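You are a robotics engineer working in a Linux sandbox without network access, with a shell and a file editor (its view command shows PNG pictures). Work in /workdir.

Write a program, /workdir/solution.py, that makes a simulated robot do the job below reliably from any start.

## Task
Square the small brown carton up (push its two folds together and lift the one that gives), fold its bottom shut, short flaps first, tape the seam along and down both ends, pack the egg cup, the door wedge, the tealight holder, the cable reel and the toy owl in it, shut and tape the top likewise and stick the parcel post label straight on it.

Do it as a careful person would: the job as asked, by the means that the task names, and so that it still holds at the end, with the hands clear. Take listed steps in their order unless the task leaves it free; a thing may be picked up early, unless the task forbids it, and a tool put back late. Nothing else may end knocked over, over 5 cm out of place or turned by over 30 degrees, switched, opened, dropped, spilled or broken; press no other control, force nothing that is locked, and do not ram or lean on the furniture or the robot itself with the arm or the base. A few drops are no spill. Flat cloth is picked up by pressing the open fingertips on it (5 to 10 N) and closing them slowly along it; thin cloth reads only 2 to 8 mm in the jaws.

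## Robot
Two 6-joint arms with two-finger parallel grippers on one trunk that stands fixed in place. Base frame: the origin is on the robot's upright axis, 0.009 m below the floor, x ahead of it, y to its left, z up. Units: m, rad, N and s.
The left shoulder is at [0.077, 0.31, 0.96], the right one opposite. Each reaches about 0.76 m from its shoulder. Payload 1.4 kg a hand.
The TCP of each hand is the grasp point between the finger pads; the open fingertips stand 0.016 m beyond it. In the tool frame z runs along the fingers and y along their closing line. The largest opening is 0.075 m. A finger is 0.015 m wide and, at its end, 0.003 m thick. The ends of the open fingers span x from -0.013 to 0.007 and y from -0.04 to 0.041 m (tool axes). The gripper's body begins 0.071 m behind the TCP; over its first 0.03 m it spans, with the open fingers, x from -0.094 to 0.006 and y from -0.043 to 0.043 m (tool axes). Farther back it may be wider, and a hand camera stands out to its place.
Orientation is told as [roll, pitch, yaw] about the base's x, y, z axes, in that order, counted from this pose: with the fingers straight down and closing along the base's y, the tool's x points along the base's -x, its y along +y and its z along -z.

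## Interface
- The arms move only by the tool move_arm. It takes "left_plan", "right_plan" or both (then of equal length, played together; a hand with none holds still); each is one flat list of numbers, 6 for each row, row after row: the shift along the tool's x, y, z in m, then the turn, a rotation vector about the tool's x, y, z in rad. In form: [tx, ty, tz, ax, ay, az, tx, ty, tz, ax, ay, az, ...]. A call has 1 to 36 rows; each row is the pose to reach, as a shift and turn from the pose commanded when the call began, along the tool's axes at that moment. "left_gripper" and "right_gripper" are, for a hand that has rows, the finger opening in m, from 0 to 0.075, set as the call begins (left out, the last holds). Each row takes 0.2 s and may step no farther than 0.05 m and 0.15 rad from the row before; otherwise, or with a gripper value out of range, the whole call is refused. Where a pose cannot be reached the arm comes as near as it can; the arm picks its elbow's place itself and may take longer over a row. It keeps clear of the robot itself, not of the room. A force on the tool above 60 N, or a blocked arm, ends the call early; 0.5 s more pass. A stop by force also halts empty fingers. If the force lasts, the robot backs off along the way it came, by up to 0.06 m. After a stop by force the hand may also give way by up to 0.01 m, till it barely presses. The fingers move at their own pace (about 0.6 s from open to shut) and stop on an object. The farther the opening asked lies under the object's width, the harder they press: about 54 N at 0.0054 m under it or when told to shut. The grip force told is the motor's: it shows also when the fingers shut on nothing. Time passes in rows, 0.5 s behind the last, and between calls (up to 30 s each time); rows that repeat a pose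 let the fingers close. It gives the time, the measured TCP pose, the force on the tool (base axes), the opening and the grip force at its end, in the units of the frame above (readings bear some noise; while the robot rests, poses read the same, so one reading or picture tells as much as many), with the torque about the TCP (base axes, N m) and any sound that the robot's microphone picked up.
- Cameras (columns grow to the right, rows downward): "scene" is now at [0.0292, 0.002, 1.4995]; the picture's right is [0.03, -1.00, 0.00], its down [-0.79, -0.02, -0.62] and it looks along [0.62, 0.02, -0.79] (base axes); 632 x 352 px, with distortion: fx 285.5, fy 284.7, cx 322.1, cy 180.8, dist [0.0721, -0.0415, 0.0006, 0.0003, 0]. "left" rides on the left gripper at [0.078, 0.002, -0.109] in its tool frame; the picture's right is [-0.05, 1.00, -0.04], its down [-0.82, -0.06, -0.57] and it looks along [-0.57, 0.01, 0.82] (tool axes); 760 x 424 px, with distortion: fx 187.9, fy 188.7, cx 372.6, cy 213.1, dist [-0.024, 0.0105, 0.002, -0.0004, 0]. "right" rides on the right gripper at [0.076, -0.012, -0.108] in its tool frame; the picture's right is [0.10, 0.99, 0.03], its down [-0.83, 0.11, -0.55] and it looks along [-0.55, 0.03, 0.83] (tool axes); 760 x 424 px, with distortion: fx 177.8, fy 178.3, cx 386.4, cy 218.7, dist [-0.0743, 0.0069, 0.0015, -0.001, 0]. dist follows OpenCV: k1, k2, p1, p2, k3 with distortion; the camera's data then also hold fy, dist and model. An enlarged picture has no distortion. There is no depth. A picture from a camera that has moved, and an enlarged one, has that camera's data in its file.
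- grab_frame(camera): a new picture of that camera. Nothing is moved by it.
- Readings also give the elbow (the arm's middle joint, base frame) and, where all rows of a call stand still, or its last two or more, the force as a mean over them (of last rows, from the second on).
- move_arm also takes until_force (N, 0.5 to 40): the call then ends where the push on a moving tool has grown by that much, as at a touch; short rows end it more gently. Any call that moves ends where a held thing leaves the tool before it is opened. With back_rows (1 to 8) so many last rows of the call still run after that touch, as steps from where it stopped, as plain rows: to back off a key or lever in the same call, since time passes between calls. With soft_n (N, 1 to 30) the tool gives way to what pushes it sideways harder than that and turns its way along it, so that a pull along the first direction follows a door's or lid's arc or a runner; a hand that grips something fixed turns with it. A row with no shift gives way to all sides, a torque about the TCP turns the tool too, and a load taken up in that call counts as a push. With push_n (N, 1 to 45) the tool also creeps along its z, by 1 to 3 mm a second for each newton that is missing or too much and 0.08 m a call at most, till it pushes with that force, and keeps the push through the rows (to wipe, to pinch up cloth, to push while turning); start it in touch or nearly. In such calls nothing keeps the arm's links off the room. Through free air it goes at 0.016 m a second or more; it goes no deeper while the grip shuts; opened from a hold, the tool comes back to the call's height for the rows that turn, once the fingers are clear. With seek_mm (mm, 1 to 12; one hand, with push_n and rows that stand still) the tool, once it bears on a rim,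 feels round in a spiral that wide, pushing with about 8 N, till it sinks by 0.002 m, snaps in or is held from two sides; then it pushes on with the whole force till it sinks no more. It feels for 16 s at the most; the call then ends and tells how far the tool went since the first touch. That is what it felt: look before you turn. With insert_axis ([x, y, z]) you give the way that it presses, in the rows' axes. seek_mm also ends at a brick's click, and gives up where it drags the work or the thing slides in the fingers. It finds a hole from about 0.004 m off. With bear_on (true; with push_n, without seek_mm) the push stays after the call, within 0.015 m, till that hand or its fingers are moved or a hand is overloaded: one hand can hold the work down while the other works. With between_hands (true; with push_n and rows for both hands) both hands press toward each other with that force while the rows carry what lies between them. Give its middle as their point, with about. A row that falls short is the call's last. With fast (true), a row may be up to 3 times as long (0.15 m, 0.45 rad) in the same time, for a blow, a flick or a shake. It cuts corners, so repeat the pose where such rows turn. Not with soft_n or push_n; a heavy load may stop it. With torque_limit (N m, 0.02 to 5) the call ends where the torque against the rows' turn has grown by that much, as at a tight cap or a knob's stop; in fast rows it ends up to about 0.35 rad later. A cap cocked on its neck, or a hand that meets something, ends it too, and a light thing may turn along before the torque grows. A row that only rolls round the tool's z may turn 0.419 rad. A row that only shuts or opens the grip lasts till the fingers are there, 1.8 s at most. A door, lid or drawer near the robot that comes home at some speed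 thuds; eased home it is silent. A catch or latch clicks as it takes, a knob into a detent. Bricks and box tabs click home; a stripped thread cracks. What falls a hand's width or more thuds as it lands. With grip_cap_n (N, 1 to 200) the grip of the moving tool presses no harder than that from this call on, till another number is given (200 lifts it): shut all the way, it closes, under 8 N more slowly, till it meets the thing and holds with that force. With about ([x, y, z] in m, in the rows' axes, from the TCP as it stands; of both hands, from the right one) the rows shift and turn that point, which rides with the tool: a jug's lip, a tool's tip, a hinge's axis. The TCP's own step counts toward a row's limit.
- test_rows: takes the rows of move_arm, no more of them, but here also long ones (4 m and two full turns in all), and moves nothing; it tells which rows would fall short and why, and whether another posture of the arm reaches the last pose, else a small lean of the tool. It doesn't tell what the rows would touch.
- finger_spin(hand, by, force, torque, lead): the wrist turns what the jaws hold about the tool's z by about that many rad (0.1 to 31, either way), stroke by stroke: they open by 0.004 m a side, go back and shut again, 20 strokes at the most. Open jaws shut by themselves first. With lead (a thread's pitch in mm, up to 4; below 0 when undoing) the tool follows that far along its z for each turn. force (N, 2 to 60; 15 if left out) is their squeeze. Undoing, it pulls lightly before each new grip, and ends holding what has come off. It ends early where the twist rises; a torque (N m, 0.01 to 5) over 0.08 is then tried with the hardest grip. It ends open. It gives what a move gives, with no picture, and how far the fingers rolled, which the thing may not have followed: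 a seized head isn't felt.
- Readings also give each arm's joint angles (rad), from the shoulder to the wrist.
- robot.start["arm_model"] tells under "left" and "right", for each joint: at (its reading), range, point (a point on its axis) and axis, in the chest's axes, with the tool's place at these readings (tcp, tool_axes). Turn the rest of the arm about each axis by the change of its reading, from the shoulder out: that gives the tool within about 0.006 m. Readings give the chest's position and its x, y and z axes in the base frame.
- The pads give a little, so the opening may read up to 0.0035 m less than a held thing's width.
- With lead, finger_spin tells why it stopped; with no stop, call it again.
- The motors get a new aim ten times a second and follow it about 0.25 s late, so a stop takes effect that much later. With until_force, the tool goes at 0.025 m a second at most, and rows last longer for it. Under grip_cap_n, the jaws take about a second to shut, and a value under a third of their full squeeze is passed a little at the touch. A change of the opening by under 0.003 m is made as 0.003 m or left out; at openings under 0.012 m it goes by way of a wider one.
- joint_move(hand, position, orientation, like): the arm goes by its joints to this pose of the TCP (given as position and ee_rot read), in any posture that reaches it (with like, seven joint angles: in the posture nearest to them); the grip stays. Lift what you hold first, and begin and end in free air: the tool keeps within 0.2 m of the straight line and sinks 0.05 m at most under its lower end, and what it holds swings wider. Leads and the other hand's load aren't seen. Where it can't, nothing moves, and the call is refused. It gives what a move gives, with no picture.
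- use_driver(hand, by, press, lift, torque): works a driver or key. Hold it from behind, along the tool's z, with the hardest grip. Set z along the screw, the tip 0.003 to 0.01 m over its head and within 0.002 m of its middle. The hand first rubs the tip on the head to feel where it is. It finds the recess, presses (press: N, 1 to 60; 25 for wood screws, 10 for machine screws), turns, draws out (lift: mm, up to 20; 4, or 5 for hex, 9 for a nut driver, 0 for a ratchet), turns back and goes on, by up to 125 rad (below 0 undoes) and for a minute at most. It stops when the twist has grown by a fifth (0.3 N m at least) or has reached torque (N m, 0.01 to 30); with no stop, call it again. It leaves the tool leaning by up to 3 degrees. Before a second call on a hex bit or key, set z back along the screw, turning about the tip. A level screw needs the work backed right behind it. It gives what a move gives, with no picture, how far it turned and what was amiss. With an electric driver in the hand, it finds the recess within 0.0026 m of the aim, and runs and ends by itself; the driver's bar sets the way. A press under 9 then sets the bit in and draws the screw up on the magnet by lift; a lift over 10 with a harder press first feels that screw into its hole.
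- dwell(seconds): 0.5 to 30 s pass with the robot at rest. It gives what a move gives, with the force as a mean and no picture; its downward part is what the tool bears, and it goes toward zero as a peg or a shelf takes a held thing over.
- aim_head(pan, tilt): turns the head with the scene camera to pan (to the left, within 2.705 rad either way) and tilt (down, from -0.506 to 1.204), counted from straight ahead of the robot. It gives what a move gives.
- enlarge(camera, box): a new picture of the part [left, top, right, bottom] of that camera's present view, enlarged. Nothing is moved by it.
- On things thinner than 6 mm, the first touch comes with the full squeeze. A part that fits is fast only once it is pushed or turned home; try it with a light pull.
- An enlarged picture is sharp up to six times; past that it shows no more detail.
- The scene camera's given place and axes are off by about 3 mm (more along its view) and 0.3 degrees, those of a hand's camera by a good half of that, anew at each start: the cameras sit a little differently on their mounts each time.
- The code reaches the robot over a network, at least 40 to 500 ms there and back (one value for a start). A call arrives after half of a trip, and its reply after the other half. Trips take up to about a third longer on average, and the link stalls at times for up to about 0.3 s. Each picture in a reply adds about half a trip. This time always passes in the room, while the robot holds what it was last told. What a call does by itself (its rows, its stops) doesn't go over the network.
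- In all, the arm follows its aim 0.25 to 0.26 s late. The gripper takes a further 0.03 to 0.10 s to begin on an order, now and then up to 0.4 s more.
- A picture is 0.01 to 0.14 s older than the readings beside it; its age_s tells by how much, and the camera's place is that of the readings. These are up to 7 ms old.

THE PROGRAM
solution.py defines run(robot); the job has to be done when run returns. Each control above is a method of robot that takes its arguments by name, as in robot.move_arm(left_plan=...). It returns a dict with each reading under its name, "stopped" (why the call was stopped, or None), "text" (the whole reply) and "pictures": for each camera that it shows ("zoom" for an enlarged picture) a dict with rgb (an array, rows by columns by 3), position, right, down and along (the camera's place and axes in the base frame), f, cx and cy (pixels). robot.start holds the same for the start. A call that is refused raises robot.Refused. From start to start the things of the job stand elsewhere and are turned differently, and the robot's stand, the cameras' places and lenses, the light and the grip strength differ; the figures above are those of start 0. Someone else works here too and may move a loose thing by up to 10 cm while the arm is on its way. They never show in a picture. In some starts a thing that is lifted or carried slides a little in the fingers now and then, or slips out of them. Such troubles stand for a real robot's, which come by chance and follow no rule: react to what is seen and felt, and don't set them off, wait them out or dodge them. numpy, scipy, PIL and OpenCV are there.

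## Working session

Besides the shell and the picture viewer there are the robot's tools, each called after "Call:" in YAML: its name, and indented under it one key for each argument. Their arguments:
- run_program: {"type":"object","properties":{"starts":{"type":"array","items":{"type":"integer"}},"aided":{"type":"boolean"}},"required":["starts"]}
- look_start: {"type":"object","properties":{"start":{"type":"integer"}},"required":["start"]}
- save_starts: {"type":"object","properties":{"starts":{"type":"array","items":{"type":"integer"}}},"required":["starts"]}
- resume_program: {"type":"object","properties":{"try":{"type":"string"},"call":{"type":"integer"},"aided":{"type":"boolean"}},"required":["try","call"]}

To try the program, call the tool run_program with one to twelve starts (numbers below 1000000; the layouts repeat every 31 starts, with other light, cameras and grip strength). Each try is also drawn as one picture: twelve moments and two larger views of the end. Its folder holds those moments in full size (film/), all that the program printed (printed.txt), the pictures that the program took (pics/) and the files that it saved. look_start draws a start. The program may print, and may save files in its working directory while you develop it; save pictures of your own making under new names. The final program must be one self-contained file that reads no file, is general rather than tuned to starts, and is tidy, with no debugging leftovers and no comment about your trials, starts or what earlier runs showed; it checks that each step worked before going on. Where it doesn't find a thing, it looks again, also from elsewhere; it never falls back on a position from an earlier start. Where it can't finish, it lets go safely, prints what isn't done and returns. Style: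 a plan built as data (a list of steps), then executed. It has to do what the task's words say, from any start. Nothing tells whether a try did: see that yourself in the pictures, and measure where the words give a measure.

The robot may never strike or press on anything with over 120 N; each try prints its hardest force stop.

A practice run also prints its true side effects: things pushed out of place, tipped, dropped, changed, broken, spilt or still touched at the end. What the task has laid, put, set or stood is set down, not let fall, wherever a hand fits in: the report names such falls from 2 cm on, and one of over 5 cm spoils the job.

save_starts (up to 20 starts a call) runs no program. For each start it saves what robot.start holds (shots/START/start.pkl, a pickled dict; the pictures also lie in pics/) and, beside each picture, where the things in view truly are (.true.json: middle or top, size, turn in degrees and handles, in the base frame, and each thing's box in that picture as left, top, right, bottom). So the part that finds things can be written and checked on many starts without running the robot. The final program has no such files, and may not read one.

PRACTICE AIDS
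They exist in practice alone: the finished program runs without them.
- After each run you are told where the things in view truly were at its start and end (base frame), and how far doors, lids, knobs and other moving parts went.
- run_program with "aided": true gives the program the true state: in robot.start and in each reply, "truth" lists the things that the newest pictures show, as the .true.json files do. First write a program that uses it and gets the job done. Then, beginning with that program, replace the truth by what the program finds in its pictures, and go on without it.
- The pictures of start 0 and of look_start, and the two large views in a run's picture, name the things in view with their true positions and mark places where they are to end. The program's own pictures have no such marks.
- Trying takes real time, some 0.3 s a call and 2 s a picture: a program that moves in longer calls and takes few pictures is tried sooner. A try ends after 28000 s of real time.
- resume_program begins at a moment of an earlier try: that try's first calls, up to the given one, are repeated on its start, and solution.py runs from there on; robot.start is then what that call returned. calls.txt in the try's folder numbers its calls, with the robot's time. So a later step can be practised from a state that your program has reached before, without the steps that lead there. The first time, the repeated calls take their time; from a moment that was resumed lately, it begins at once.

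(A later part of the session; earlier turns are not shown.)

```bash
cd /workdir && ls && wc -l src/*.py && cat mk && sed -n 1,140p src/rig.py
```

```text
dry
exp
lg
mk
mont.py
old
pics
runs
shots
solution.py
src
start0
sub.py
tmp
zs
   209 src/bench.py
    44 src/carry.py
   110 src/dev.py
    58 src/fake.py
   409 src/find.py
   148 src/fold.py
   203 src/handle.py
     1 src/head.py
   248 src/kin.py
   108 src/label.py
    80 src/main.py
   134 src/pack.py
   273 src/rig.py
   201 src/see.py
   142 src/square.py
   241 src/tape.py
    78 src/tools.py
   143 src/touch.py
  2830 total
#!/usr/bin/env python3
"""mk [final] [STOP=n] [FAILS=n] [SOFT=a,b] [RESUME=run:call] [EXTRA=exp/x.py] -> solution.py"""
import sys,re
o=dict(a.split('=',1) for a in sys.argv[1:] if '=' in a); final='final' in sys.argv
parts=['head','kin','rig','see','find','touch','bench']+([] if final else ['dev'])+['handle','square','fold','carry','tape','pack','label','main']
out=[]
for n in parts:
    out.append(''.join(l for l in open(f'/workdir/src/{n}.py') if '# LOCAL' not in l and not(final and '# DEV' in l)).strip('\n')+'\n')
s=out[0]+'\n\n'.join(out[1:])
if not final:
    r=o.get('RESUME'); r=r and (r.split(':')[0],int(r.split(':')[1]))
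    if r: s=s.replace('Bench(Rig(robot))','Bench(type("R",(),dict(robot=robot)))')
    s+='\nSTOP,FAILS,SOFT,RESUME=%s,%s,%r,%r\n'%(o.get('STOP',99),o.get('FAILS',99),[x for x in o.get('SOFT','').split(',') if x],r)
    s+='_run=run\ndef run(robot):\n    try: _run(robot)\n    except SystemExit: pass\n    except Exception:\n        import traceback; log(traceback.format_exc()); print("CRASH")\n    robot.aim_head(pan=2.6,tilt=-.5)\n'
    if 'EXTRA' in o: s+=open(o['EXTRA']).read()
open('/workdir/solution.py','w').write(s); compile(s,'solution.py','exec')
from kin import *  # LOCAL

# ---------------------------------------------------------------- the robot


class View:
    """A picture with its camera."""

    def __init__(self, d):
        self.rgb = np.ascontiguousarray(d['rgb']).astype(np.uint8)
        u, _, vt = np.linalg.svd(np.column_stack([d['right'], d['down'], d['along']]))
        self.pose = Pose(d['position'], u @ vt)
        self.K = np.array([[d['f'], 0, d['cx'] - 0.5], [0, d.get('fy', d['f']), d['cy'] - 0.5], [0, 0, 1.0]])
        self.dist = np.array(d.get('dist', np.zeros(5)), float)
        self.h, self.w = self.rgb.shape[:2]

    def project(self, points, pose=None):
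        c = (pose or self.pose).local(points)
        z = np.maximum(c[..., 2], 1e-4)
        x, y = c[..., 0] / z, c[..., 1] / z
        k1, k2, p1, p2, k3 = self.dist
        r2 = np.minimum(x * x + y * y, 6.0)
        g = 1 + r2 * (k1 + r2 * (k2 + r2 * k3))
        xd = x * g + 2 * p1 * x * y + p2 * (r2 + 2 * x * x)
        yd = y * g + p1 * (r2 + 2 * y * y) + 2 * p2 * x * y
        return np.stack([self.K[0, 0] * xd + self.K[0, 2], self.K[1, 1] * yd + self.K[1, 2]], -1)

    def shows(self, points, rim=4):
        uv = self.project(points)
        return (self.pose.local(points)[..., 2] > 0.02) & np.all((uv > rim) & (uv < [self.w - rim, self.h - rim]), -1)

    def rays(self, pixels):
        pixels = np.asarray(pixels, float)
        n = cv2.undistortPointsIter(pixels.reshape(-1, 1, 2), self.K, self.dist, None, None,
                                    (cv2.TERM_CRITERIA_COUNT, 30, 0)).reshape(-1, 2)
        return (np.c_[n, np.ones(len(n))] @ self.pose.R.T).reshape(pixels.shape[:-1] + (3,))

    def on_level(self, pixels, z):
        d = self.rays(pixels)
        return self.pose.p + d * ((z - self.pose.p[2]) / d[..., 2])[..., None]


class Aim(Pose):
    """A pose of the tool, with the force that it is to exert at a point given in its own axes."""

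    def __init__(self, pose, force=None, point=None):
        super().__init__(pose.p, pose.R)
        self.force = np.array(getattr(pose, 'force', (0, 0, 0)) if force is None else force, float)
        self.point = np.array(getattr(pose, 'point', (0, 0, 0.013)) if point is None else point, float)

    def toward(self, other, share):
        return Aim(super().toward(other, share), self.force + share * (other.force - self.force), other.point)


PARK = {'left': Pose([0.10, 0.52, 1.0], from_rpy([0, 0, 1.3])), 'right': Pose([0.10, -0.52, 1.0], from_rpy([0, 0, -1.3]))}


class Rig:
    """The robot's controls, in true poses of the base frame."""

    def __init__(self, robot):
        self.robot = robot
        self.now = robot.start
        self.arm = {h: Arm(h) for h in HANDS}
        self.offset = {h: np.zeros(6) for h in HANDS}
        self.lens = {h: Pose(np.zeros(3)) for h in HANDS}
        self.payload = {h: (0.0, np.zeros(3)) for h in HANDS}
        self.held = {h: None for h in HANDS}
        self.berth, self.whim, self.random = 0.025, 0.0, np.random.default_rng(0)
        self.obstacles = {'stand': [Box(Pose([0.045, 0, 0.6]), (0.115, 0.41, 0.295)),
                                    Box(Pose([-0.04, 0, 1.2]), (0.05, 0.05, 0.4))]}
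        self.sent = {h: self.reading(h) for h in HANDS}
        self.aim = {h: Aim(self.pose(h)) for h in HANDS}
        self.camera = {h: View(self.now['pictures'][h]) for h in HANDS}
        for hand, view in self.camera.items():
            view.mount = self.reading(hand).inv() * view.pose

    def reading(self, hand):
        return Pose(self.now[hand + '_position'], from_rpy(self.now[hand + '_ee_rot']))

    def read_joints(self, hand):
        return self.arm[hand].joints(self.now[hand + '_joint angles'])

    def joints(self, hand):
        return self.read_joints(hand) + self.offset[hand]

    def pose(self, hand):
        return self.arm[hand].forward(self.joints(hand))

    def width(self, hand):
        return self.now[hand + '_gripper_width']

    def force(self, hand):
        """What the tool exerts at its aim's point, reckoned from how far the soft joints have given way."""
        arm, q, (weight, middle) = self.arm[hand], self.joints(hand), self.payload[hand]
        sent = arm.inverse([self.sent[hand].moved(arm.shift)])[0][0] + self.offset[hand]
        torques = (sent - q) * arm.STIFFNESS - arm.torques(q, weight * UP, middle)
        levers = np.column_stack([arm.torques(q, way, self.aim[hand].point) for way in np.eye(3)])
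        return np.linalg.lstsq(levers / arm.FRICTION[:, None], torques / arm.FRICTION, rcond=None)[0]

    def call(self, name, **arguments):
        try:
            reply = getattr(self.robot, name)(**arguments)
        except self.robot.Refused as refusal:
            raise Failed('%s was refused: %s' % (name, refusal)) from None
        if 'left_position' in reply:
            self.now = reply
        return reply

    def look(self, camera, box=None):
        """A new picture, or an enlarged part of it."""
        if box is None:
            view = View(self.call('grab_frame', camera=camera)['pictures'][camera])
        else:
            view = View(self.call('enlarge', camera=camera, box=[int(round(b)) for b in box])['pictures']['zoom'])
        if camera in HANDS:
            view.mount = self.reading(camera).inv() * view.pose
            view.pose = self.pose(camera) * self.lens[camera] * view.mount
        view.arms = tuple(np.concatenate(part) for part in zip(*(self.balls(h) for h in HANDS)))
        return view

    def balls(self, hand, q=None, opening=None):
        return self.arm[hand].balls(self.joints(hand) if q is None else q,
                                    self.width(hand) if opening is None else opening, self.held[hand])

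    def room(self, hand, q, opening=None, ignore=()):
        """For each of these postures, how far the arm stays from the obstacles, the other arm and itself."""
        middles, radii = self.balls(hand, q, opening)
        boxes = [box for name, boxes in self.obstacles.items() if name not in ignore for box in boxes]
        things = np.delete(np.min([box.distance(middles) for box in boxes], 0) - radii, Arm.SHOULDER, 1)
        own = norm(middles[:, Arm.OUTRIGGERS, None] - middles[:, None, Arm.UPPER]) - radii[Arm.OUTRIGGERS, None] - radii[Arm.UPPER]
        room = np.minimum(things.min(1), own.min((1, 2)) + 0.02)
        return room if 'arm' in ignore else np.minimum(room, self.apart((middles, radii), self.balls(OTHER[hand])))

    def apart(self, mine, theirs):
        """The gap between the arms' balls, less the berth that the robot insists on round its links."""
        a, b = (np.r_[radii[:18] - 0.01, radii[18:-9], radii[-9:] + self.berth] for _, radii in (mine, theirs))
        return ((norm(mine[0][:, :, None] - theirs[0]) - b).min(-1) - a).min(-1)

    def route(self, hand, start, goal, opening=None, margin=0.02):
```

```bash
cd /workdir && sed -n 140,273p src/rig.py && cat src/handle.py
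```

```text
    def route(self, hand, start, goal, opening=None, margin=0.02):
        """Postures that lead from start to goal clear of everything: two random trees, then short cuts."""
        ends = np.array([start, goal])
        at_ends = np.minimum(self.room(hand, ends, opening) - 0.002, margin)
        weights = vec(1, 1, 1, 0.6, 0.6, 0.4)

        def line(a, b):
            return np.linspace(a, b, 2 + int(np.abs((b - a) * weights).sum() / 0.06))

        def clear(a, b):
            q = line(a, b)
            need = (at_ends + 0.04 * norm((q[:, None] - ends) * weights)).min(1)
            return np.all(self.room(hand, q, opening) >= np.minimum(need, margin))

        def rising(end):
            """The first branches lead straight up from an end, as far as there is room."""
            arm = self.arm[hand]
            q, slack = arm.inverse([arm.forward(ends[end]).moved(z * UP) for z in np.linspace(0.015, 0.12, 8)])
            free = np.cumprod((slack > 0.05) & (self.room(hand, q, opening) > min(at_ends[end], 0.008))).sum()
            return [[ends[end], *q[:count]] for count in range(free + 1)]

        random = self.random
        low, high = np.maximum(Arm.LOW + [0, .3, .5, .1, .1, .1], ends.min(0) - 0.9), np.minimum(Arm.HIGH - .1, ends.max(0) + 0.9)
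        trees, way = (rising(0), rising(1)), [start, goal] if clear(start, goal) else None
        for attempt in range(0 if way else 1500):
            mine, theirs = trees if attempt % 2 else trees[::-1]
            target = low + (high - low) * random.random(6)
            branch = min(mine, key=lambda b: norm((b[-1] - target) * weights))
            new = branch[-1] + (target - branch[-1]) * min(1, random.uniform(0.1, 0.6) / norm((target - branch[-1]) * weights))
            if clear(branch[-1], new):
                mine.append(branch + [new])
                facing = min(theirs, key=lambda b: norm((b[-1] - new) * weights))
                if clear(new, facing[-1]):
                    way = (mine[-1] + facing[::-1])[::1 if attempt % 2 else -1]
                    break
        if way is None:
            raise NoWay('the %s arm finds no free way' % hand)
        for _ in range(40 if len(way) > 2 else 0):
            i, j = sorted(random.choice(len(way) - 1, 2, replace=False))
            a, b = (way[k] + random.random() * (way[k + 1] - way[k]) for k in (i, j))
            if clear(a, b):
                way[i + 1:j + 1] = [a, b]
        return np.vstack([np.linspace(a, b, 2 + int(np.abs(b - a).max() / 0.1))[1:] for a, b in zip(way, way[1:])])

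    def travel(self, hand, goal, opening=None):
        """Goes through free air to a pose, and sets the fingers on the way."""
        arm = self.arm[hand]
        goal = arm.reachable(goal)
        q = arm.inverse([self.aim[hand], goal])[0]
        way = self.route(hand, q[0], q[1], max(self.width(hand), opening or 0))
        path = [arm.forward(posture) for posture in way[:-1]] + [goal]
        self.move({hand: path}, None if opening is None else {hand: opening}, step=0.048, turn=0.14, rest=1)

    def commands(self, hand, aims):
        """The poses to send so that the soft joints come to rest at these aims."""
        arm = self.arm[hand]
        q = arm.inverse(aims)[0]
        weight, middle = self.payload[hand]
        torques = arm.torques(q, np.array([a.force for a in aims]), np.array([a.point for a in aims]))
        torques += arm.torques(q, weight * UP, middle)
        q = q - self.offset[hand] + torques / arm.STIFFNESS
        q = np.clip(q, arm.LOW + [.01, .01, .3, .01, .01, .01], arm.HIGH - 0.01)
        return [Pose(p - arm.shift, R) for p, R in zip(*arm.chain(q)[:2])]

    def jump(self, hand, pose):
        """Goes to a pose by the joints; this also tells exactly what the arm was last sent."""
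        sent = self.commands(hand, [Aim(pose)])[0]
        self.call('joint_move', hand=hand, position=sent.p.tolist(), orientation=to_rpy(sent.R).tolist())
        self.sent[hand], self.aim[hand] = sent, Aim(pose)

    def move(self, paths, grips=None, step=0.03, turn=0.12, rest=0, **options):
        """Plays the hands' lists of aims together."""
        paths = {h: [Aim(a) for a in (p if isinstance(p, list) else [p])] for h, p in paths.items()}
        rows = {h: [] for h in paths}
        last = {h: self.aim[h] for h in paths}
        for i in range(max(len(p) for p in paths.values())):
            goal = {h: p[min(i, len(p) - 1)] for h, p in paths.items()}
            for h, part in self.divide(last, goal, step, turn).items():
                rows[h] += part
            last = goal
        for h, aims in rows.items():
            for i in np.flatnonzero(self.arm[h].inverse(aims)[1] < 0):
                aims[i] = Aim(self.arm[h].reachable(aims[i]), aims[i].force, aims[i].point)
            last[h], rows[h] = aims[-1], self.commands(h, aims)
        sends = {h: [self.sent[h]] for h in paths}
        for goal in zip(*rows.values()):
            for h, part in self.divide({h: sends[h][-1] for h in paths}, dict(zip(rows, goal)), 0.048, 0.14).items():
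                sends[h] += part
        sends = {h: s[1:] + s[-1:] * rest for h, s in sends.items()}
        for first in range(0, len(sends[h]), 36):
            arguments = dict(options)
            for h in paths:
                steps = [self.sent[h].inv() * s for s in sends[h][first:first + 36]]
                arguments[h + '_plan'] = [float(v) for s in steps for v in (*s.p, *rlog(s.R))]
                if grips and h in grips and first == 0:
                    arguments[h + '_gripper'] = float(grips[h])
            reply = self.call('move_arm', **arguments)
            stopped = reply['stopped'] or ('out of reach' if 'out of reach' in reply['text'] else None)
            self.berth += 0.01 * ('would meet' in reply['text'] and 'body' not in reply['text'])
            for h in paths:
                self.sent[h] = self.reading(h) if stopped else sends[h][first:first + 36][-1]
                self.aim[h] = Aim(self.pose(h)) if stopped else last[h]
            if stopped:
                raise Failed('the move was stopped: %s' % stopped)

    @staticmethod
    def divide(starts, goals, step, turn):
        """Equally many rows for each hand, none longer than this step and turn."""
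        n = max(max(norm(goals[h].p - starts[h].p) / step, starts[h].angle_to(goals[h]) / turn,
                    norm(Aim(goals[h]).force - Aim(starts[h]).force) / 2.5) for h in goals)
        n = max(1, math.ceil(n - 1e-6))
        return {h: [starts[h].toward(goals[h], (k + 1) / n) for k in range(n)] for h in goals}

    def lag(self, hand):
        """What the joints' friction has left the tool short of its aim."""
        return np.clip(self.aim[hand].p - self.pose(hand).p, -0.012, 0.012)

    def true_up(self, hand):
        aim = self.aim[hand]
        self.move({hand: Aim(aim.moved(self.lag(hand)), aim.force, aim.point)}, rest=1)
        self.aim[hand] = aim

    def grip(self, hand, width, rows=4, **options):
        self.move({hand: [self.aim[hand]] * rows}, {hand: width}, **options)

    def wait(self, seconds):
        calls = math.ceil(seconds / 30)
        for _ in range(calls):
            self.call('dwell', seconds=max(0.5, seconds / calls))

    def park(self, *hands):
        for hand in hands or [h for h in HANDS if self.held[h] is None]:
            if norm(self.aim[hand].p - PARK[hand].p) > 0.02:
                self.travel(hand, PARK[hand])
from bench import *  # LOCAL

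# ---------------------------------------------------------------- moving the carton

ACROSS = -90 * DEG
PINCHES = [(slant, side) for slant in range(-50, 51, 10) for side in (1, -1) if slant * side <= 20]


def bring(rig, goals, openings=None):
    """Takes the hands to these poses, one after the other; a hand that is in the way makes room and comes second."""
    def go(hand):
        rig.travel(hand, goals[hand], openings[hand] if openings else 0.0)

    first, *second = goals
    q = rig.arm[first].inverse([goals[first]])[0]
    if second and rig.room(first, q)[0] < min(0.03, rig.room(first, q, None, ['arm'])[0]):
        rig.park(*second)
    go(first)
    for hand in second:
        try:
            go(hand)
        except NoWay:
            rig.park(first)
            go(hand)
            go(first)


def take_hold(bench, ways):
    """Comes to the first touch of each hand."""
    bring(bench.rig, {h: eased(way[0], 0.022) for h, way in ways.items()})
    bench.confirm_carton()
    bench.rig.move({h: [eased(way[0]), way[0]] for h, way in ways.items()}, step=0.012, turn=0.09, rest=1)


def let_off(rig, ways, gap=0.025):
    rig.move({h: [eased(way[-1]), eased(way[-1], gap)] for h, way in ways.items()}, step=0.012)


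def shove(bench, spot, turn, repeats=0):
    """Slides and turns the standing carton between two fingertips, low enough not to tip it; a repeat presses harder and aims farther."""
    rig, carton = bench.rig, bench.carton
    shift, turn = np.r_[spot[:2] - carton.pose.p[:2], 0], turn + repeats * np.clip(turn / 2, -0.08, 0.08)
    shares = np.linspace(0, 1, 2 + int(max(abs(turn) / (18 * DEG), norm(shift) / 0.06)))
    cartons = [carton.at(carton.pose.turned(UP, s * turn).moved(s * shift)) for s in shares]
    halfway = carton.at(carton.pose.turned(UP, turn / 2))
    left = min(range(4), key=lambda side: halfway.on_wall(side, 1)[1][1])
    height = np.clip(bench.level + 0.1 - carton.pose.p[2], -0.022, 0.025)
    touches = {h: [Touch(*c.on_wall(side, 5 + 0.6 * repeats, height)) for c in cartons] for h, side in zip(HANDS, (left, left ^ 1))}
    ways = steer(rig, touches, [c.panels() for c in cartons])
    take_hold(bench, ways)
    bench.expect(cartons[-1])
    rig.move(ways, step=0.012, turn=0.09, rest=2)
    let_off(rig, ways)
    bench.find_carton()


def lead(rig, hand, way, opening, squeeze):
    """Of these poses, the first leads to a pinch and the last two away from it; the thing is led along the others."""
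    rig.move({hand: way[1]}, step=0.015, rest=1)
    rig.grip(hand, 0, 6, grip_cap_n=squeeze)
    try:
        rig.move({hand: way[2:-2]}, step=0.012, turn=0.08, rest=2)
    finally:
        rig.grip(hand, opening)
    rig.move({hand: way[-2]}, step=0.008, rest=2)
    rig.move({hand: way[-1]}, step=0.015)
    rig.park()


def lead_by_flap(bench, options, poses, result, scenes=None):
    """One hand leads the carton by a flap, along the poses(*option) that suit it best."""
    rig = bench.rig
    picks = {h: choose(rig, h, options, poses, 0.003, scenes, ('carton', 'arm')) for h in HANDS}
    hand = min(picks, key=lambda h: picks[h][1])
    way = poses(*picks[hand][0])
    log('choose lead', hand, np.round(picks[hand][0], 3).tolist(), '%.2f' % picks[hand][1])  # DEV
    rig.park(OTHER[hand])
    rig.travel(hand, way[0], 0.05)
    bench.confirm_carton()
    bench.expect(result, bench.carton)
    lead(rig, hand, way, 0.05, 25)
    bench.find_carton()


def draw(bench, spot, turn):
    """Slides and turns the carton by a flap; as long as both its ends are open, a squeeze would flatten it again."""
    carton = bench.carton
    goal = carton.at(carton.pose.turned(UP, turn).moved(np.r_[spot[:2] - carton.pose.p[:2], 0]))

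    def poses(flap, slant, side):
        along = carton.wall(flap).R[:, 0]
        start = Pose(carton.on_flap(flap, 0)[0], axes(leaning(along, slant * DEG), side * along))
        end = goal.pose * carton.pose.inv() * start
        return [start.moved(0.055 * UP), start, end, end, end.moved(0.055 * UP)]

    lead_by_flap(bench, {(flap, slant, side): abs(slant) / 100 + 5 * abs(carton.flaps[1, flap])
                         for flap in range(4) for slant, side in PINCHES}, poses, goal)


def set_carton(bench, spot, yaw=ACROSS, slack=0.02):
    """Brings the carton to this spot and turn by the shorter way."""
    for repeats in range(5):
        pose = bench.carton.pose
        turn = wrap(yaw - bearing(pose.R[:, 0]), math.pi)
        if norm(spot[:2] - pose.p[:2]) < slack and abs(turn) < 5.5 * slack:
            return
        if bench.carton.flaps.max() > 70 * DEG:
            shove(bench, spot, turn, repeats)
        else:
            draw(bench, spot, turn)
        slack *= 1.2
    raise Failed('the carton does not stay where it is put')


def half_turn(bench):
    """Turns the carton till its taped end, passing on the robot's side, is on the left."""
    bench.find_carton()
    for count in range(6):
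        lid = bench.carton.lid()
        end = max((1, -1), key=lambda end: taped(bench.view, bench.level, lid, np.outer((.05, .065, .08, .095), end * AHEAD)).sum())
        to_go = (bearing(end * lid.R[:, 0]) / DEG - 30) % 360 - 60
        if to_go < 60:
            return set_carton(bench, bench.spot)
        shove(bench, bench.spot, ((132 if to_go > 150 else 42) - to_go) * DEG, max(0, count - 1))
        bench.rig.park()
        bench.find_carton()
    raise Failed('the carton does not turn')


def lay_over(bench, spot):
    """Lifts the standing carton by a fingertip on each end wall, near the robot's side; its weight and their twist lay it over.

    It comes down going forward, so that the table sweeps its flaps back if it has not turned all the way."""
    rig, carton = bench.rig, bench.carton
    axis, pivot = heading(bearing(carton.pose.R[:, 0])), vec(0, -0.041, -0.003)
    poses = []
    for share, short, angle, rise in ((0, 0, 0, 0), (0.2, 0.016, 12, 0.035), (0.7, 0.056, 45, 0.07), (1, 0.08, 80, 0.07), (1, 0.07, 90, 0.025),
                                      (1, 0, 90, -0.01)):
        turned = carton.pose.turned(axis, -angle * DEG, carton.pose.at(pivot))
        poses.append(turned.moved(np.r_[share * (spot[:2] - carton.pose.at(pivot)[:2]), rise] - short * AHEAD))
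    touches = {hand: [Touch(pose.at(pivot - side * (Carton.LENGTH / 2 + Carton.BOARD) * AHEAD), 9.2 * side * axis, twist=-side * pose.angle_to(before))
                      for before, pose in zip(poses[:1] + poses, poses)] for hand, side in zip(HANDS, (1, -1))}
    ways = steer(rig, touches, [carton.at(pose).panels() for pose in poses])
    take_hold(bench, ways)
    bench.expect(carton.at(poses[-1]).resting(bench.level), carton)
    state(bench, (0, [np.round((rig.pose(h).p - rig.aim[h].p) * 1000) for h in HANDS]))  # DEV
    rig.move(ways, step=0.01, turn=0.1, rest=1)
    state(bench, (5, [np.round((rig.pose(h).p - rig.aim[h].p) * 1000) for h in HANDS]))  # DEV
    let_off(rig, ways)


def stand_up(bench, spot):
    """Pinches the lying carton's upper flap on the robot's side and raises that end till the carton stands."""
    carton = bench.carton
    axis = heading(bearing(carton.pose.R[:, 0]))
    ahead = np.cross(UP, axis)
    pinch = carton.pose.local(carton.pose.p - 0.108 * ahead + (Carton.WIDTH + Carton.BOARD) / 2 * UP)
    shift = np.r_[vec(max(spot[0] - 0.02, 0.385), spot[1]) - carton.pose.p[:2], 0]

    def raised(angle, lift=0.0):
        pose = carton.pose.turned(axis, -angle * DEG).moved(min(1, angle / 55) * shift - 0.06 * math.sin(2 * angle * DEG) * ahead)
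        return carton.at(pose).resting(bench.level + lift)

    stages = {angle: raised(angle, 0.012 * (0 < angle < 90)).pose for angle in (0, 12, 25, 32, 39, 45, 60, 65, 70, 80, 90)}

    def poses(first, last, slant, side):
        def pinching(angle, pitch):
            along = rot(axis, -pitch * DEG) @ ahead
            return Pose(stages[angle].at(pinch), axes(math.cos(slant * DEG) * along + math.sin(slant * DEG) * axis, side * axis))

        start, end = pinching(0, first), pinching(90, last).moved(0.02 * ahead)
        return [start.moved(-0.047 * ahead + first * 5e-4 * (ahead + UP)), start, pinching(first, first), pinching(45, 45), pinching(last, last),
                pinching(last, last).moved(-0.012 * UP), end, end.moved(0.05 * UP)]

    lead_by_flap(bench, {(first, last, slant, side): (first / 48) ** 2 + (90 - last) / 100 + abs(slant) / 200
                         for first in (12, 25, 32, 39) for last in (60, 65, 70, 80) for slant, side in PINCHES}, poses, raised(90))
    require(abs(bench.carton.pose.R[2, 2]) > 0.9, 'the carton does not stand')


def stand_bottom_up(bench):
    if abs(bench.carton.pose.R[2, 2]) < 0.9:
        stand_up(bench, bench.spot)


def quarter_turns(bench):
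    """Finds the half taped carton and tells how far it has been turned over."""
    bench.rig.park()
    pose = bench.find_carton().pose
    turns = see_quarter_turns(bench.view, bench.level, bench.carton)
    log('quarter turns', turns)  # DEV
    pose = Pose(pose.p, rot(UP, bearing(pose.R[:, 0])) @ rot(AHEAD, -turns * 90 * DEG))
    bench.expect(Carton(pose, 90 * DEG, np.outer((0, 90 * DEG), np.ones(4))).resting(bench.level))
    bench.find_carton()
    return turns


def turn_over(bench):
    if quarter_turns(bench) == 0:
        set_carton(bench, bench.spot, ACROSS, 0.03)
        lay_over(bench, vec(max(0.455, bench.spot[0] + 0.01), bench.spot[1] - 0.06))
    if quarter_turns(bench) == 1:
        stand_up(bench, bench.packing_spot)
    require(quarter_turns(bench) == 2, 'the carton has not turned over')
```

```bash
cd /workdir && cat src/bench.py src/main.py
```

```text
from touch import *  # LOCAL

# ---------------------------------------------------------------- what is known of the table


class Bench:
    """The table and the things on it, as the head's camera places them."""

    def __init__(self, rig):
        self.rig = rig
        self.items, self.load, self.taken = {}, dict.fromkeys(HANDS), {}
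        self.wide = self.view = self.level = self.table = self.tray = self.spot = self.packing_spot = self.squaring_place = None
        self.carton = self.shapes = self.gun = self.gun_home = self.gun_rest = self.label = self.label_plan = None
        self.attempt, self.lane = 0, 0.0

    def view_of(self, point, half):
        """An enlarged picture from the head, this far (rad) to either side of a point."""
        wide = self.wide
        reach = min(half * wide.K[0, 0], wide.w / 2 - 1) * vec(1, wide.h / wide.w)
        middle = np.clip(wide.project(point), reach, vec(wide.w, wide.h) - reach)
        self.view = self.rig.look('scene', [*middle - reach, *middle + reach])
        return self.view

    def overview(self):
        return self.view_of(self.wide.pose.at(0, 0, 1), 0.8)

    def hand_view(self, hand, points, side=UP, boxes=()):
        rig = self.rig
        rig.travel(hand, rig.arm[hand].forward(viewing_postures(rig, hand, points, side, boxes)[0]))
        return rig.look(hand)

    def seek(self, name, see, place, half, hand=None):
        """Looks where a thing should be, then all over the table with the arms aside, then through the free hands."""
        found = hand and see(self.rig.look(hand)) or see(self.view_of(place, half))
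        if not found:
            self.rig.park()
            found = see(self.view_of(place, half)) or see(self.overview())
            found = found and (see(self.view_of(getattr(found, 'pose', found).p, half)) or found)
        for hand, y in zip(HANDS, (0.1, -0.45)):
            if not found and self.load[hand] is None:
                found = see(self.hand_view(hand, ring(0.2, 0) + vec(self.table.at(0.2, 0.65, 0)[0], y, self.level)))
                self.rig.park(hand)
        if not found:
            raise Failed('the %s is not to be seen' % name)
        return found

    def find_table(self):
        """Turns the head till it sees the flat carton, whose size tells the table's height."""
        guess = self.rig.now['chest position'][2] - 0.22
        for pan in (-0.3, 0.1, -0.7):
            self.rig.call('aim_head', pan=pan, tilt=1.0)
            self.wide = self.rig.look('scene')
            view = self.overview()
            carton = search_carton(view, guess, card_votes(view, guess, [], 4), 4, flat_carton(0.5, 0, guess, -90 * DEG), range(-80, 90, 10))
            found = see_level(self.view_of(carton.pose.p, 0.42), carton, guess)
            if found:
                self.level, self.table = found[0], see_table(self.wide, found[0])
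                self.rig.obstacles['table'] = [Box(self.table * Pose([0.4, 0.66, -0.3]), (0.41, 0.68, 0.3))]
                self.rig.obstacles['back'] = [Box(self.table * Pose([0.7, 1.0, 0]), (0.21, 0.35, 0.08))]
                return self.expect(found[1])
        raise Failed('the carton is not to be seen')

    def expect(self, carton, *others):
        """The carton should be like this from now on, though it may turn out like one of the others."""
        self.carton = carton.renamed()
        self.shapes = [self.carton] + [other.renamed() for other in others]
        self.rig.obstacles['carton'] = carton.panels()

    def see_carton(self, view):
        others = [box for name in ('tape gun', 'leaflet', *ITEMS) for box in self.rig.obstacles.get(name, ())]
        return see_carton(view, self.level, others, self.shapes)

    def find_carton(self):
        self.expect(self.seek('carton', self.see_carton, self.carton.pose.p, 0.47))
        compare(self)  # DEV
        return self.carton

    def confirm_carton(self):
        """Makes sure that the carton was not moved while the arms were on their way."""
        pose, seen = self.carton.pose, self.see_carton(self.view_of(self.carton.pose.p, 0.47))
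        if seen and max(norm(seen.pose.p - pose.p), 0.1 * seen.pose.angle_to(pose)) > 0.012 + 0.006 * self.attempt:
            self.expect(seen)
            raise Failed('the carton has been moved')

    def floor(self, eye, point):
        """The height that a loose thing stands at there; None where none can be seen, being off the table or behind something."""
        boxes = [Box(box.pose, box.half + 0.005) for name in ('carton', 'tape gun') for box in self.rig.obstacles.get(name, ())]
        if self.rig.obstacles['table'][0].distance(point) > 0.04 or ray_depths(eye, (point - eye)[None], boxes)[0] < 1:
            return None
        return self.level + 0.004 * (self.tray is None or self.tray.distance(point) < 0.01)

    def find_item(self, name, hand=None):
        place = self.items[name].pose.p if name in self.items else self.table.at(0.2, 1.05, 0)
        item = self.seek(name, lambda view: see_item(view, self.level, name, self.floor, hand and self.items[name]), place, 0.3, hand)
        self.items[name], self.rig.obstacles[name] = item, [item]
        return item

    def find_gun(self, hand=None):
        def see(view):
            return see_gun(view, self.level, *self.rig.obstacles['table'], self.gun, 1 - 0.1 * self.attempt * (view is self.view))

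        self.gun = self.seek('tape gun', see, self.gun.at(0.07, 0, 0) if self.gun else self.table.at(0.25, 0.3, 0), 0.35, hand)
        self.rig.obstacles['tape gun'] = gun_boxes(self.gun)
        return self.gun

    def see_label(self, view=None):
        return see_label(view or self.view_of(self.label.p, 0.22), self.level, self.level + FEEDER_HEIGHT, AHEAD, self.rig.obstacles['leaflet'])

    def find_label(self):
        place = self.label.p if self.label else self.table.at(0.4, 0.8, FEEDER_HEIGHT)
        self.label = self.seek('label', self.see_label, place, 0.22)
        self.rig.obstacles['feeder'] = [Box(self.label * Pose([0.026, 0, -FEEDER_HEIGHT / 2]), (0.06, 0.06, FEEDER_HEIGHT / 2))]
        return self.label

    def hold(self, hand, name, pose):
        """Notes that the hand has gripped a thing in this pose."""
        rig, self.load[hand], self.taken[hand] = self.rig, name, pose
        rig.obstacles.pop(name, None)
        if name in ITEMS:
            item = self.items[name]
            ends = item.pose.at(np.outer((-1, 1), (item.half[0] - item.half[1]) * AHEAD))
            rig.held[hand] = np.c_[pose.local(ends), np.full(2, item.half[1] + 0.003)]
        else:
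            self.gun_home = self.gun_home or self.gun
            rig.held[hand] = np.c_[pose.local(self.gun.at(GUN_BALLS[:, :3])), GUN_BALLS[:, 3]]
            rig.payload[hand] = (GUN_WEIGHT, pose.local(self.gun.at(0.1, 0.01, 0)))

    def let_go(self, hand, pose=None):
        """Notes that the hand's load now stands where the hand has this pose or, with no pose, that it is lost."""
        rig, name = self.rig, self.load[hand]
        self.load[hand], rig.held[hand], rig.payload[hand] = None, None, (0.0, np.zeros(3))
        if pose and name in ITEMS:
            self.items[name] = Box(pose * self.taken[hand].inv() * self.items[name].pose, self.items[name].half)
            rig.obstacles[name] = [self.items[name]]
        elif pose:
            self.gun = pose * self.taken[hand].inv() * self.gun
            rig.obstacles[name] = gun_boxes(self.gun)

    def has_lost(self, hand):
        return self.load[hand] not in (None, 'label') and self.rig.width(hand) < 0.01

    def confirm_load(self, hand):
        require(not self.has_lost(hand), 'the %s has slipped out of the hand' % self.load[hand])

    def free_spot(self, wish, radius, inset, ignore=(), shape=((0, 0, 0),)):
        """The place nearest to this one that leaves so much room round a shape and lies so far from the table's edge."""
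        steps = np.arange(-0.25, 0.25, 0.005)
        spots = np.array([(wish[0] + x, wish[1] + y, self.level + 0.012) for x in steps for y in steps])
        room = np.min([box.distance(spots[:, None] + shape).min(1) for name, boxes in self.rig.obstacles.items()
                       if name not in ('table', *ignore) for box in boxes], 0)
        lack = np.maximum(radius - room, 0) + np.maximum(inset - self.table.local(spots)[:, 0], 0)
        return spots[(norm(spots[:, :2] - wish[:2]) + 4 * lack).argmin(), :2]


def survey(bench):
    rig = bench.rig
    for hand in HANDS:
        rig.jump(hand, PARK[hand])
    bench.find_table()
    compare(bench, True)  # DEV
    rig.obstacles['leaflet'] = [see_leaflet(bench.wide, bench.level) or Box(bench.table * Pose([0.7, 0.5, 0]), (0.2, 0.3, 0.3))]
    bench.find_gun()
    bench.find_label()
    middle = np.mean([bench.find_item(name).pose.p for name in ITEMS], 0)
    bench.tray = see_tray(bench.view_of(middle, 0.3), bench.level, middle)
    rig.obstacles['tray'] = [bench.tray]
    bench.spot = bench.free_spot(vec(0.37, -0.19), 0.165, 0.105, ('carton', 'tape gun'))
    bench.packing_spot = bench.free_spot(vec(0.37, bench.spot[1] - 0.12), 0.15, 0.095, ('carton', 'tape gun'))
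    log('table', bench.table, 'spots', bench.spot, bench.packing_spot)  # DEV


def fit_arm(hand, views, carton, level):
    """The joint offsets, shift and camera mount with which all these pictures show the carton where it is."""
    arm, boxes = Arm(hand), carton.panels()

    def model(x):
        arm.shift = x[6:9]
        for view in views:
            view.pose = arm.forward(view.q + x[:6]) * Pose(x[9:12], rotv(x[12:])) * view.mount
            view.arms = arm.balls(view.q + x[:6], view.opening)
        return boxes

    spreads = vec(.008, .01, .012, .04, .025, .04, .012, .008, .01, .002, .002, .002, .003, .003, .003)
    return fit_outline(views, level, model, spreads, (0.2, 0.14, 0.08, 0.05, 0.03, 0.02, 0.015))


def calibrate(bench, hand):
    """Learns where the hand truly is, by looking at the flat carton in postures as unlike as can be."""
    rig, carton = bench.rig, bench.find_carton()
    rim = carton.pose.at([(u, 0, v) for u in np.linspace(-.185, .185, 7) for v in (-.125, .125)] +
                         [(u, 0, v) for u in (-.185, .185) for v in (-.09, -.03, .03, .09)])
    rig.obstacles['carton'] = [Box(bench.table * Pose([0.4, 0.66, 0]), (0.45, 0.7, 0.08))]
    postures, picked, views = viewing_postures(rig, hand, rim)[:100], [0], []
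    while len(picked) < 6:
        picked.append(norm((postures[:, None] - postures[picked]) * [2, 2, 2, 1, 1, .7]).min(1).argmax())
    for q in sorted(postures[picked], key=lambda q: q[5]):
        rig.travel(hand, rig.arm[hand].forward(q))
        rig.wait(0.5)
        views.append(rig.look(hand))
        views[-1].q, views[-1].opening = rig.read_joints(hand), rig.width(hand)
    rig.park(hand)
    bench.expect(carton)
    bench.confirm_carton()
    x, share = fit_arm(hand, views, carton, bench.level)
    log('calib', hand, np.round(x[:6] / DEG, 1), np.round(x[6:12] * 1000, 1), '%.2f' % share)  # DEV
    require(share > 0.6 - 0.04 * bench.attempt, 'the %s hand does not find the carton where the head saw it' % hand)
    rig.offset[hand], rig.arm[hand].shift, rig.lens[hand] = x[:6], x[6:9], Pose(x[9:12], rotv(x[12:]))
    rig.aim[hand] = Aim(rig.pose(hand))
    rig.travel(hand, PARK[hand])
from label import *  # LOCAL

# ---------------------------------------------------------------- the plan

ATTEMPTS = 10


def shutting(end, peak, seconds):
    return [('fold the short %s flaps' % end, fold_short_flaps, peak, seconds),
            ('fold the long %s flaps' % end, fold_long_flaps, peak, seconds),
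            ('tape the %s seam from one end' % end, tape_end),
            ('turn the carton end for end', half_turn),
            ('tape the %s seam from the other end' % end, tape_end)]


PLAN = [('find the things', survey),
        ('calibrate the left hand', calibrate, 'left'),
        ('calibrate the right hand', calibrate, 'right'),
        ('lay the tape gun aside', lay_gun_aside),
        ('square the carton up', square_up),
        ('stand the carton bottom up', stand_bottom_up),
        ('lay the tape gun ready', lay_gun_ready),
        *shutting('bottom', 150, 30),
        ('turn the carton over', turn_over),
        *[('pack the ' + name, pack, name) for name in ITEMS],
        *shutting('top', 142, 120),
        ('stick the label on', stick_label),
        ('put the tape gun back', put_gun_back)]


def get_clear(bench):
    """Takes the hands off what they touch, lays what they hold back where it was and parks them."""
    rig = bench.rig

    def lift(hand):
        if bench.has_lost(hand):
            bench.let_go(hand)
        if rig.room(hand, rig.joints(hand)[None], None, ('arm', 'stand'))[0] < 0.02:
            pose = rig.pose(hand).moved(-0.015 * unit(rig.aim[hand].force))
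            rig.move({hand: [rig.pose(hand), pose, pose.back(0.02).moved(0.07 * UP + rig.random.normal(0, rig.whim / 30, 3))]}, step=0.012)

    try:
        rig.move({hand: rig.pose(hand) for hand in HANDS})
        lift('right')
    finally:
        lift('left')
    for hand in HANDS:
        if bench.load[hand] not in (None, 'label'):
            lay_down(bench, hand, bench.taken[hand])
    rig.park()


def carry_out(bench, name, step, *arguments):
    """Tries a step till its own checks pass; the first few repeats each go about it more firmly and more freely."""
    for count in range(ATTEMPTS):
        bench.attempt = min(count, 3)
        bench.rig.whim = 0.15 * bench.attempt
        try:
            if bench.attempt:
                get_clear(bench)
                if bench.carton:
                    bench.find_carton()
            begin_step(bench, name)  # DEV
            step(bench, *arguments)
            return True
        except (Failed, ValueError, LookupError, ArithmeticError, cv2.error) as trouble:
            print('%s: %s' % (name, trouble))
            failed_step(bench, trouble)  # DEV
    return False


def run(robot):
    bench = Bench(Rig(robot))
    bench = dev_begin(bench, PLAN)  # DEV
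    for k, step in enumerate(PLAN):
        if not carry_out(bench, *step):
            carry_out(bench, 'let go', get_clear)
            print('Not done: %s.' % '; '.join(name for name, *_ in PLAN[k:]))
            return
    print('The parcel is packed, taped and labelled.')
```

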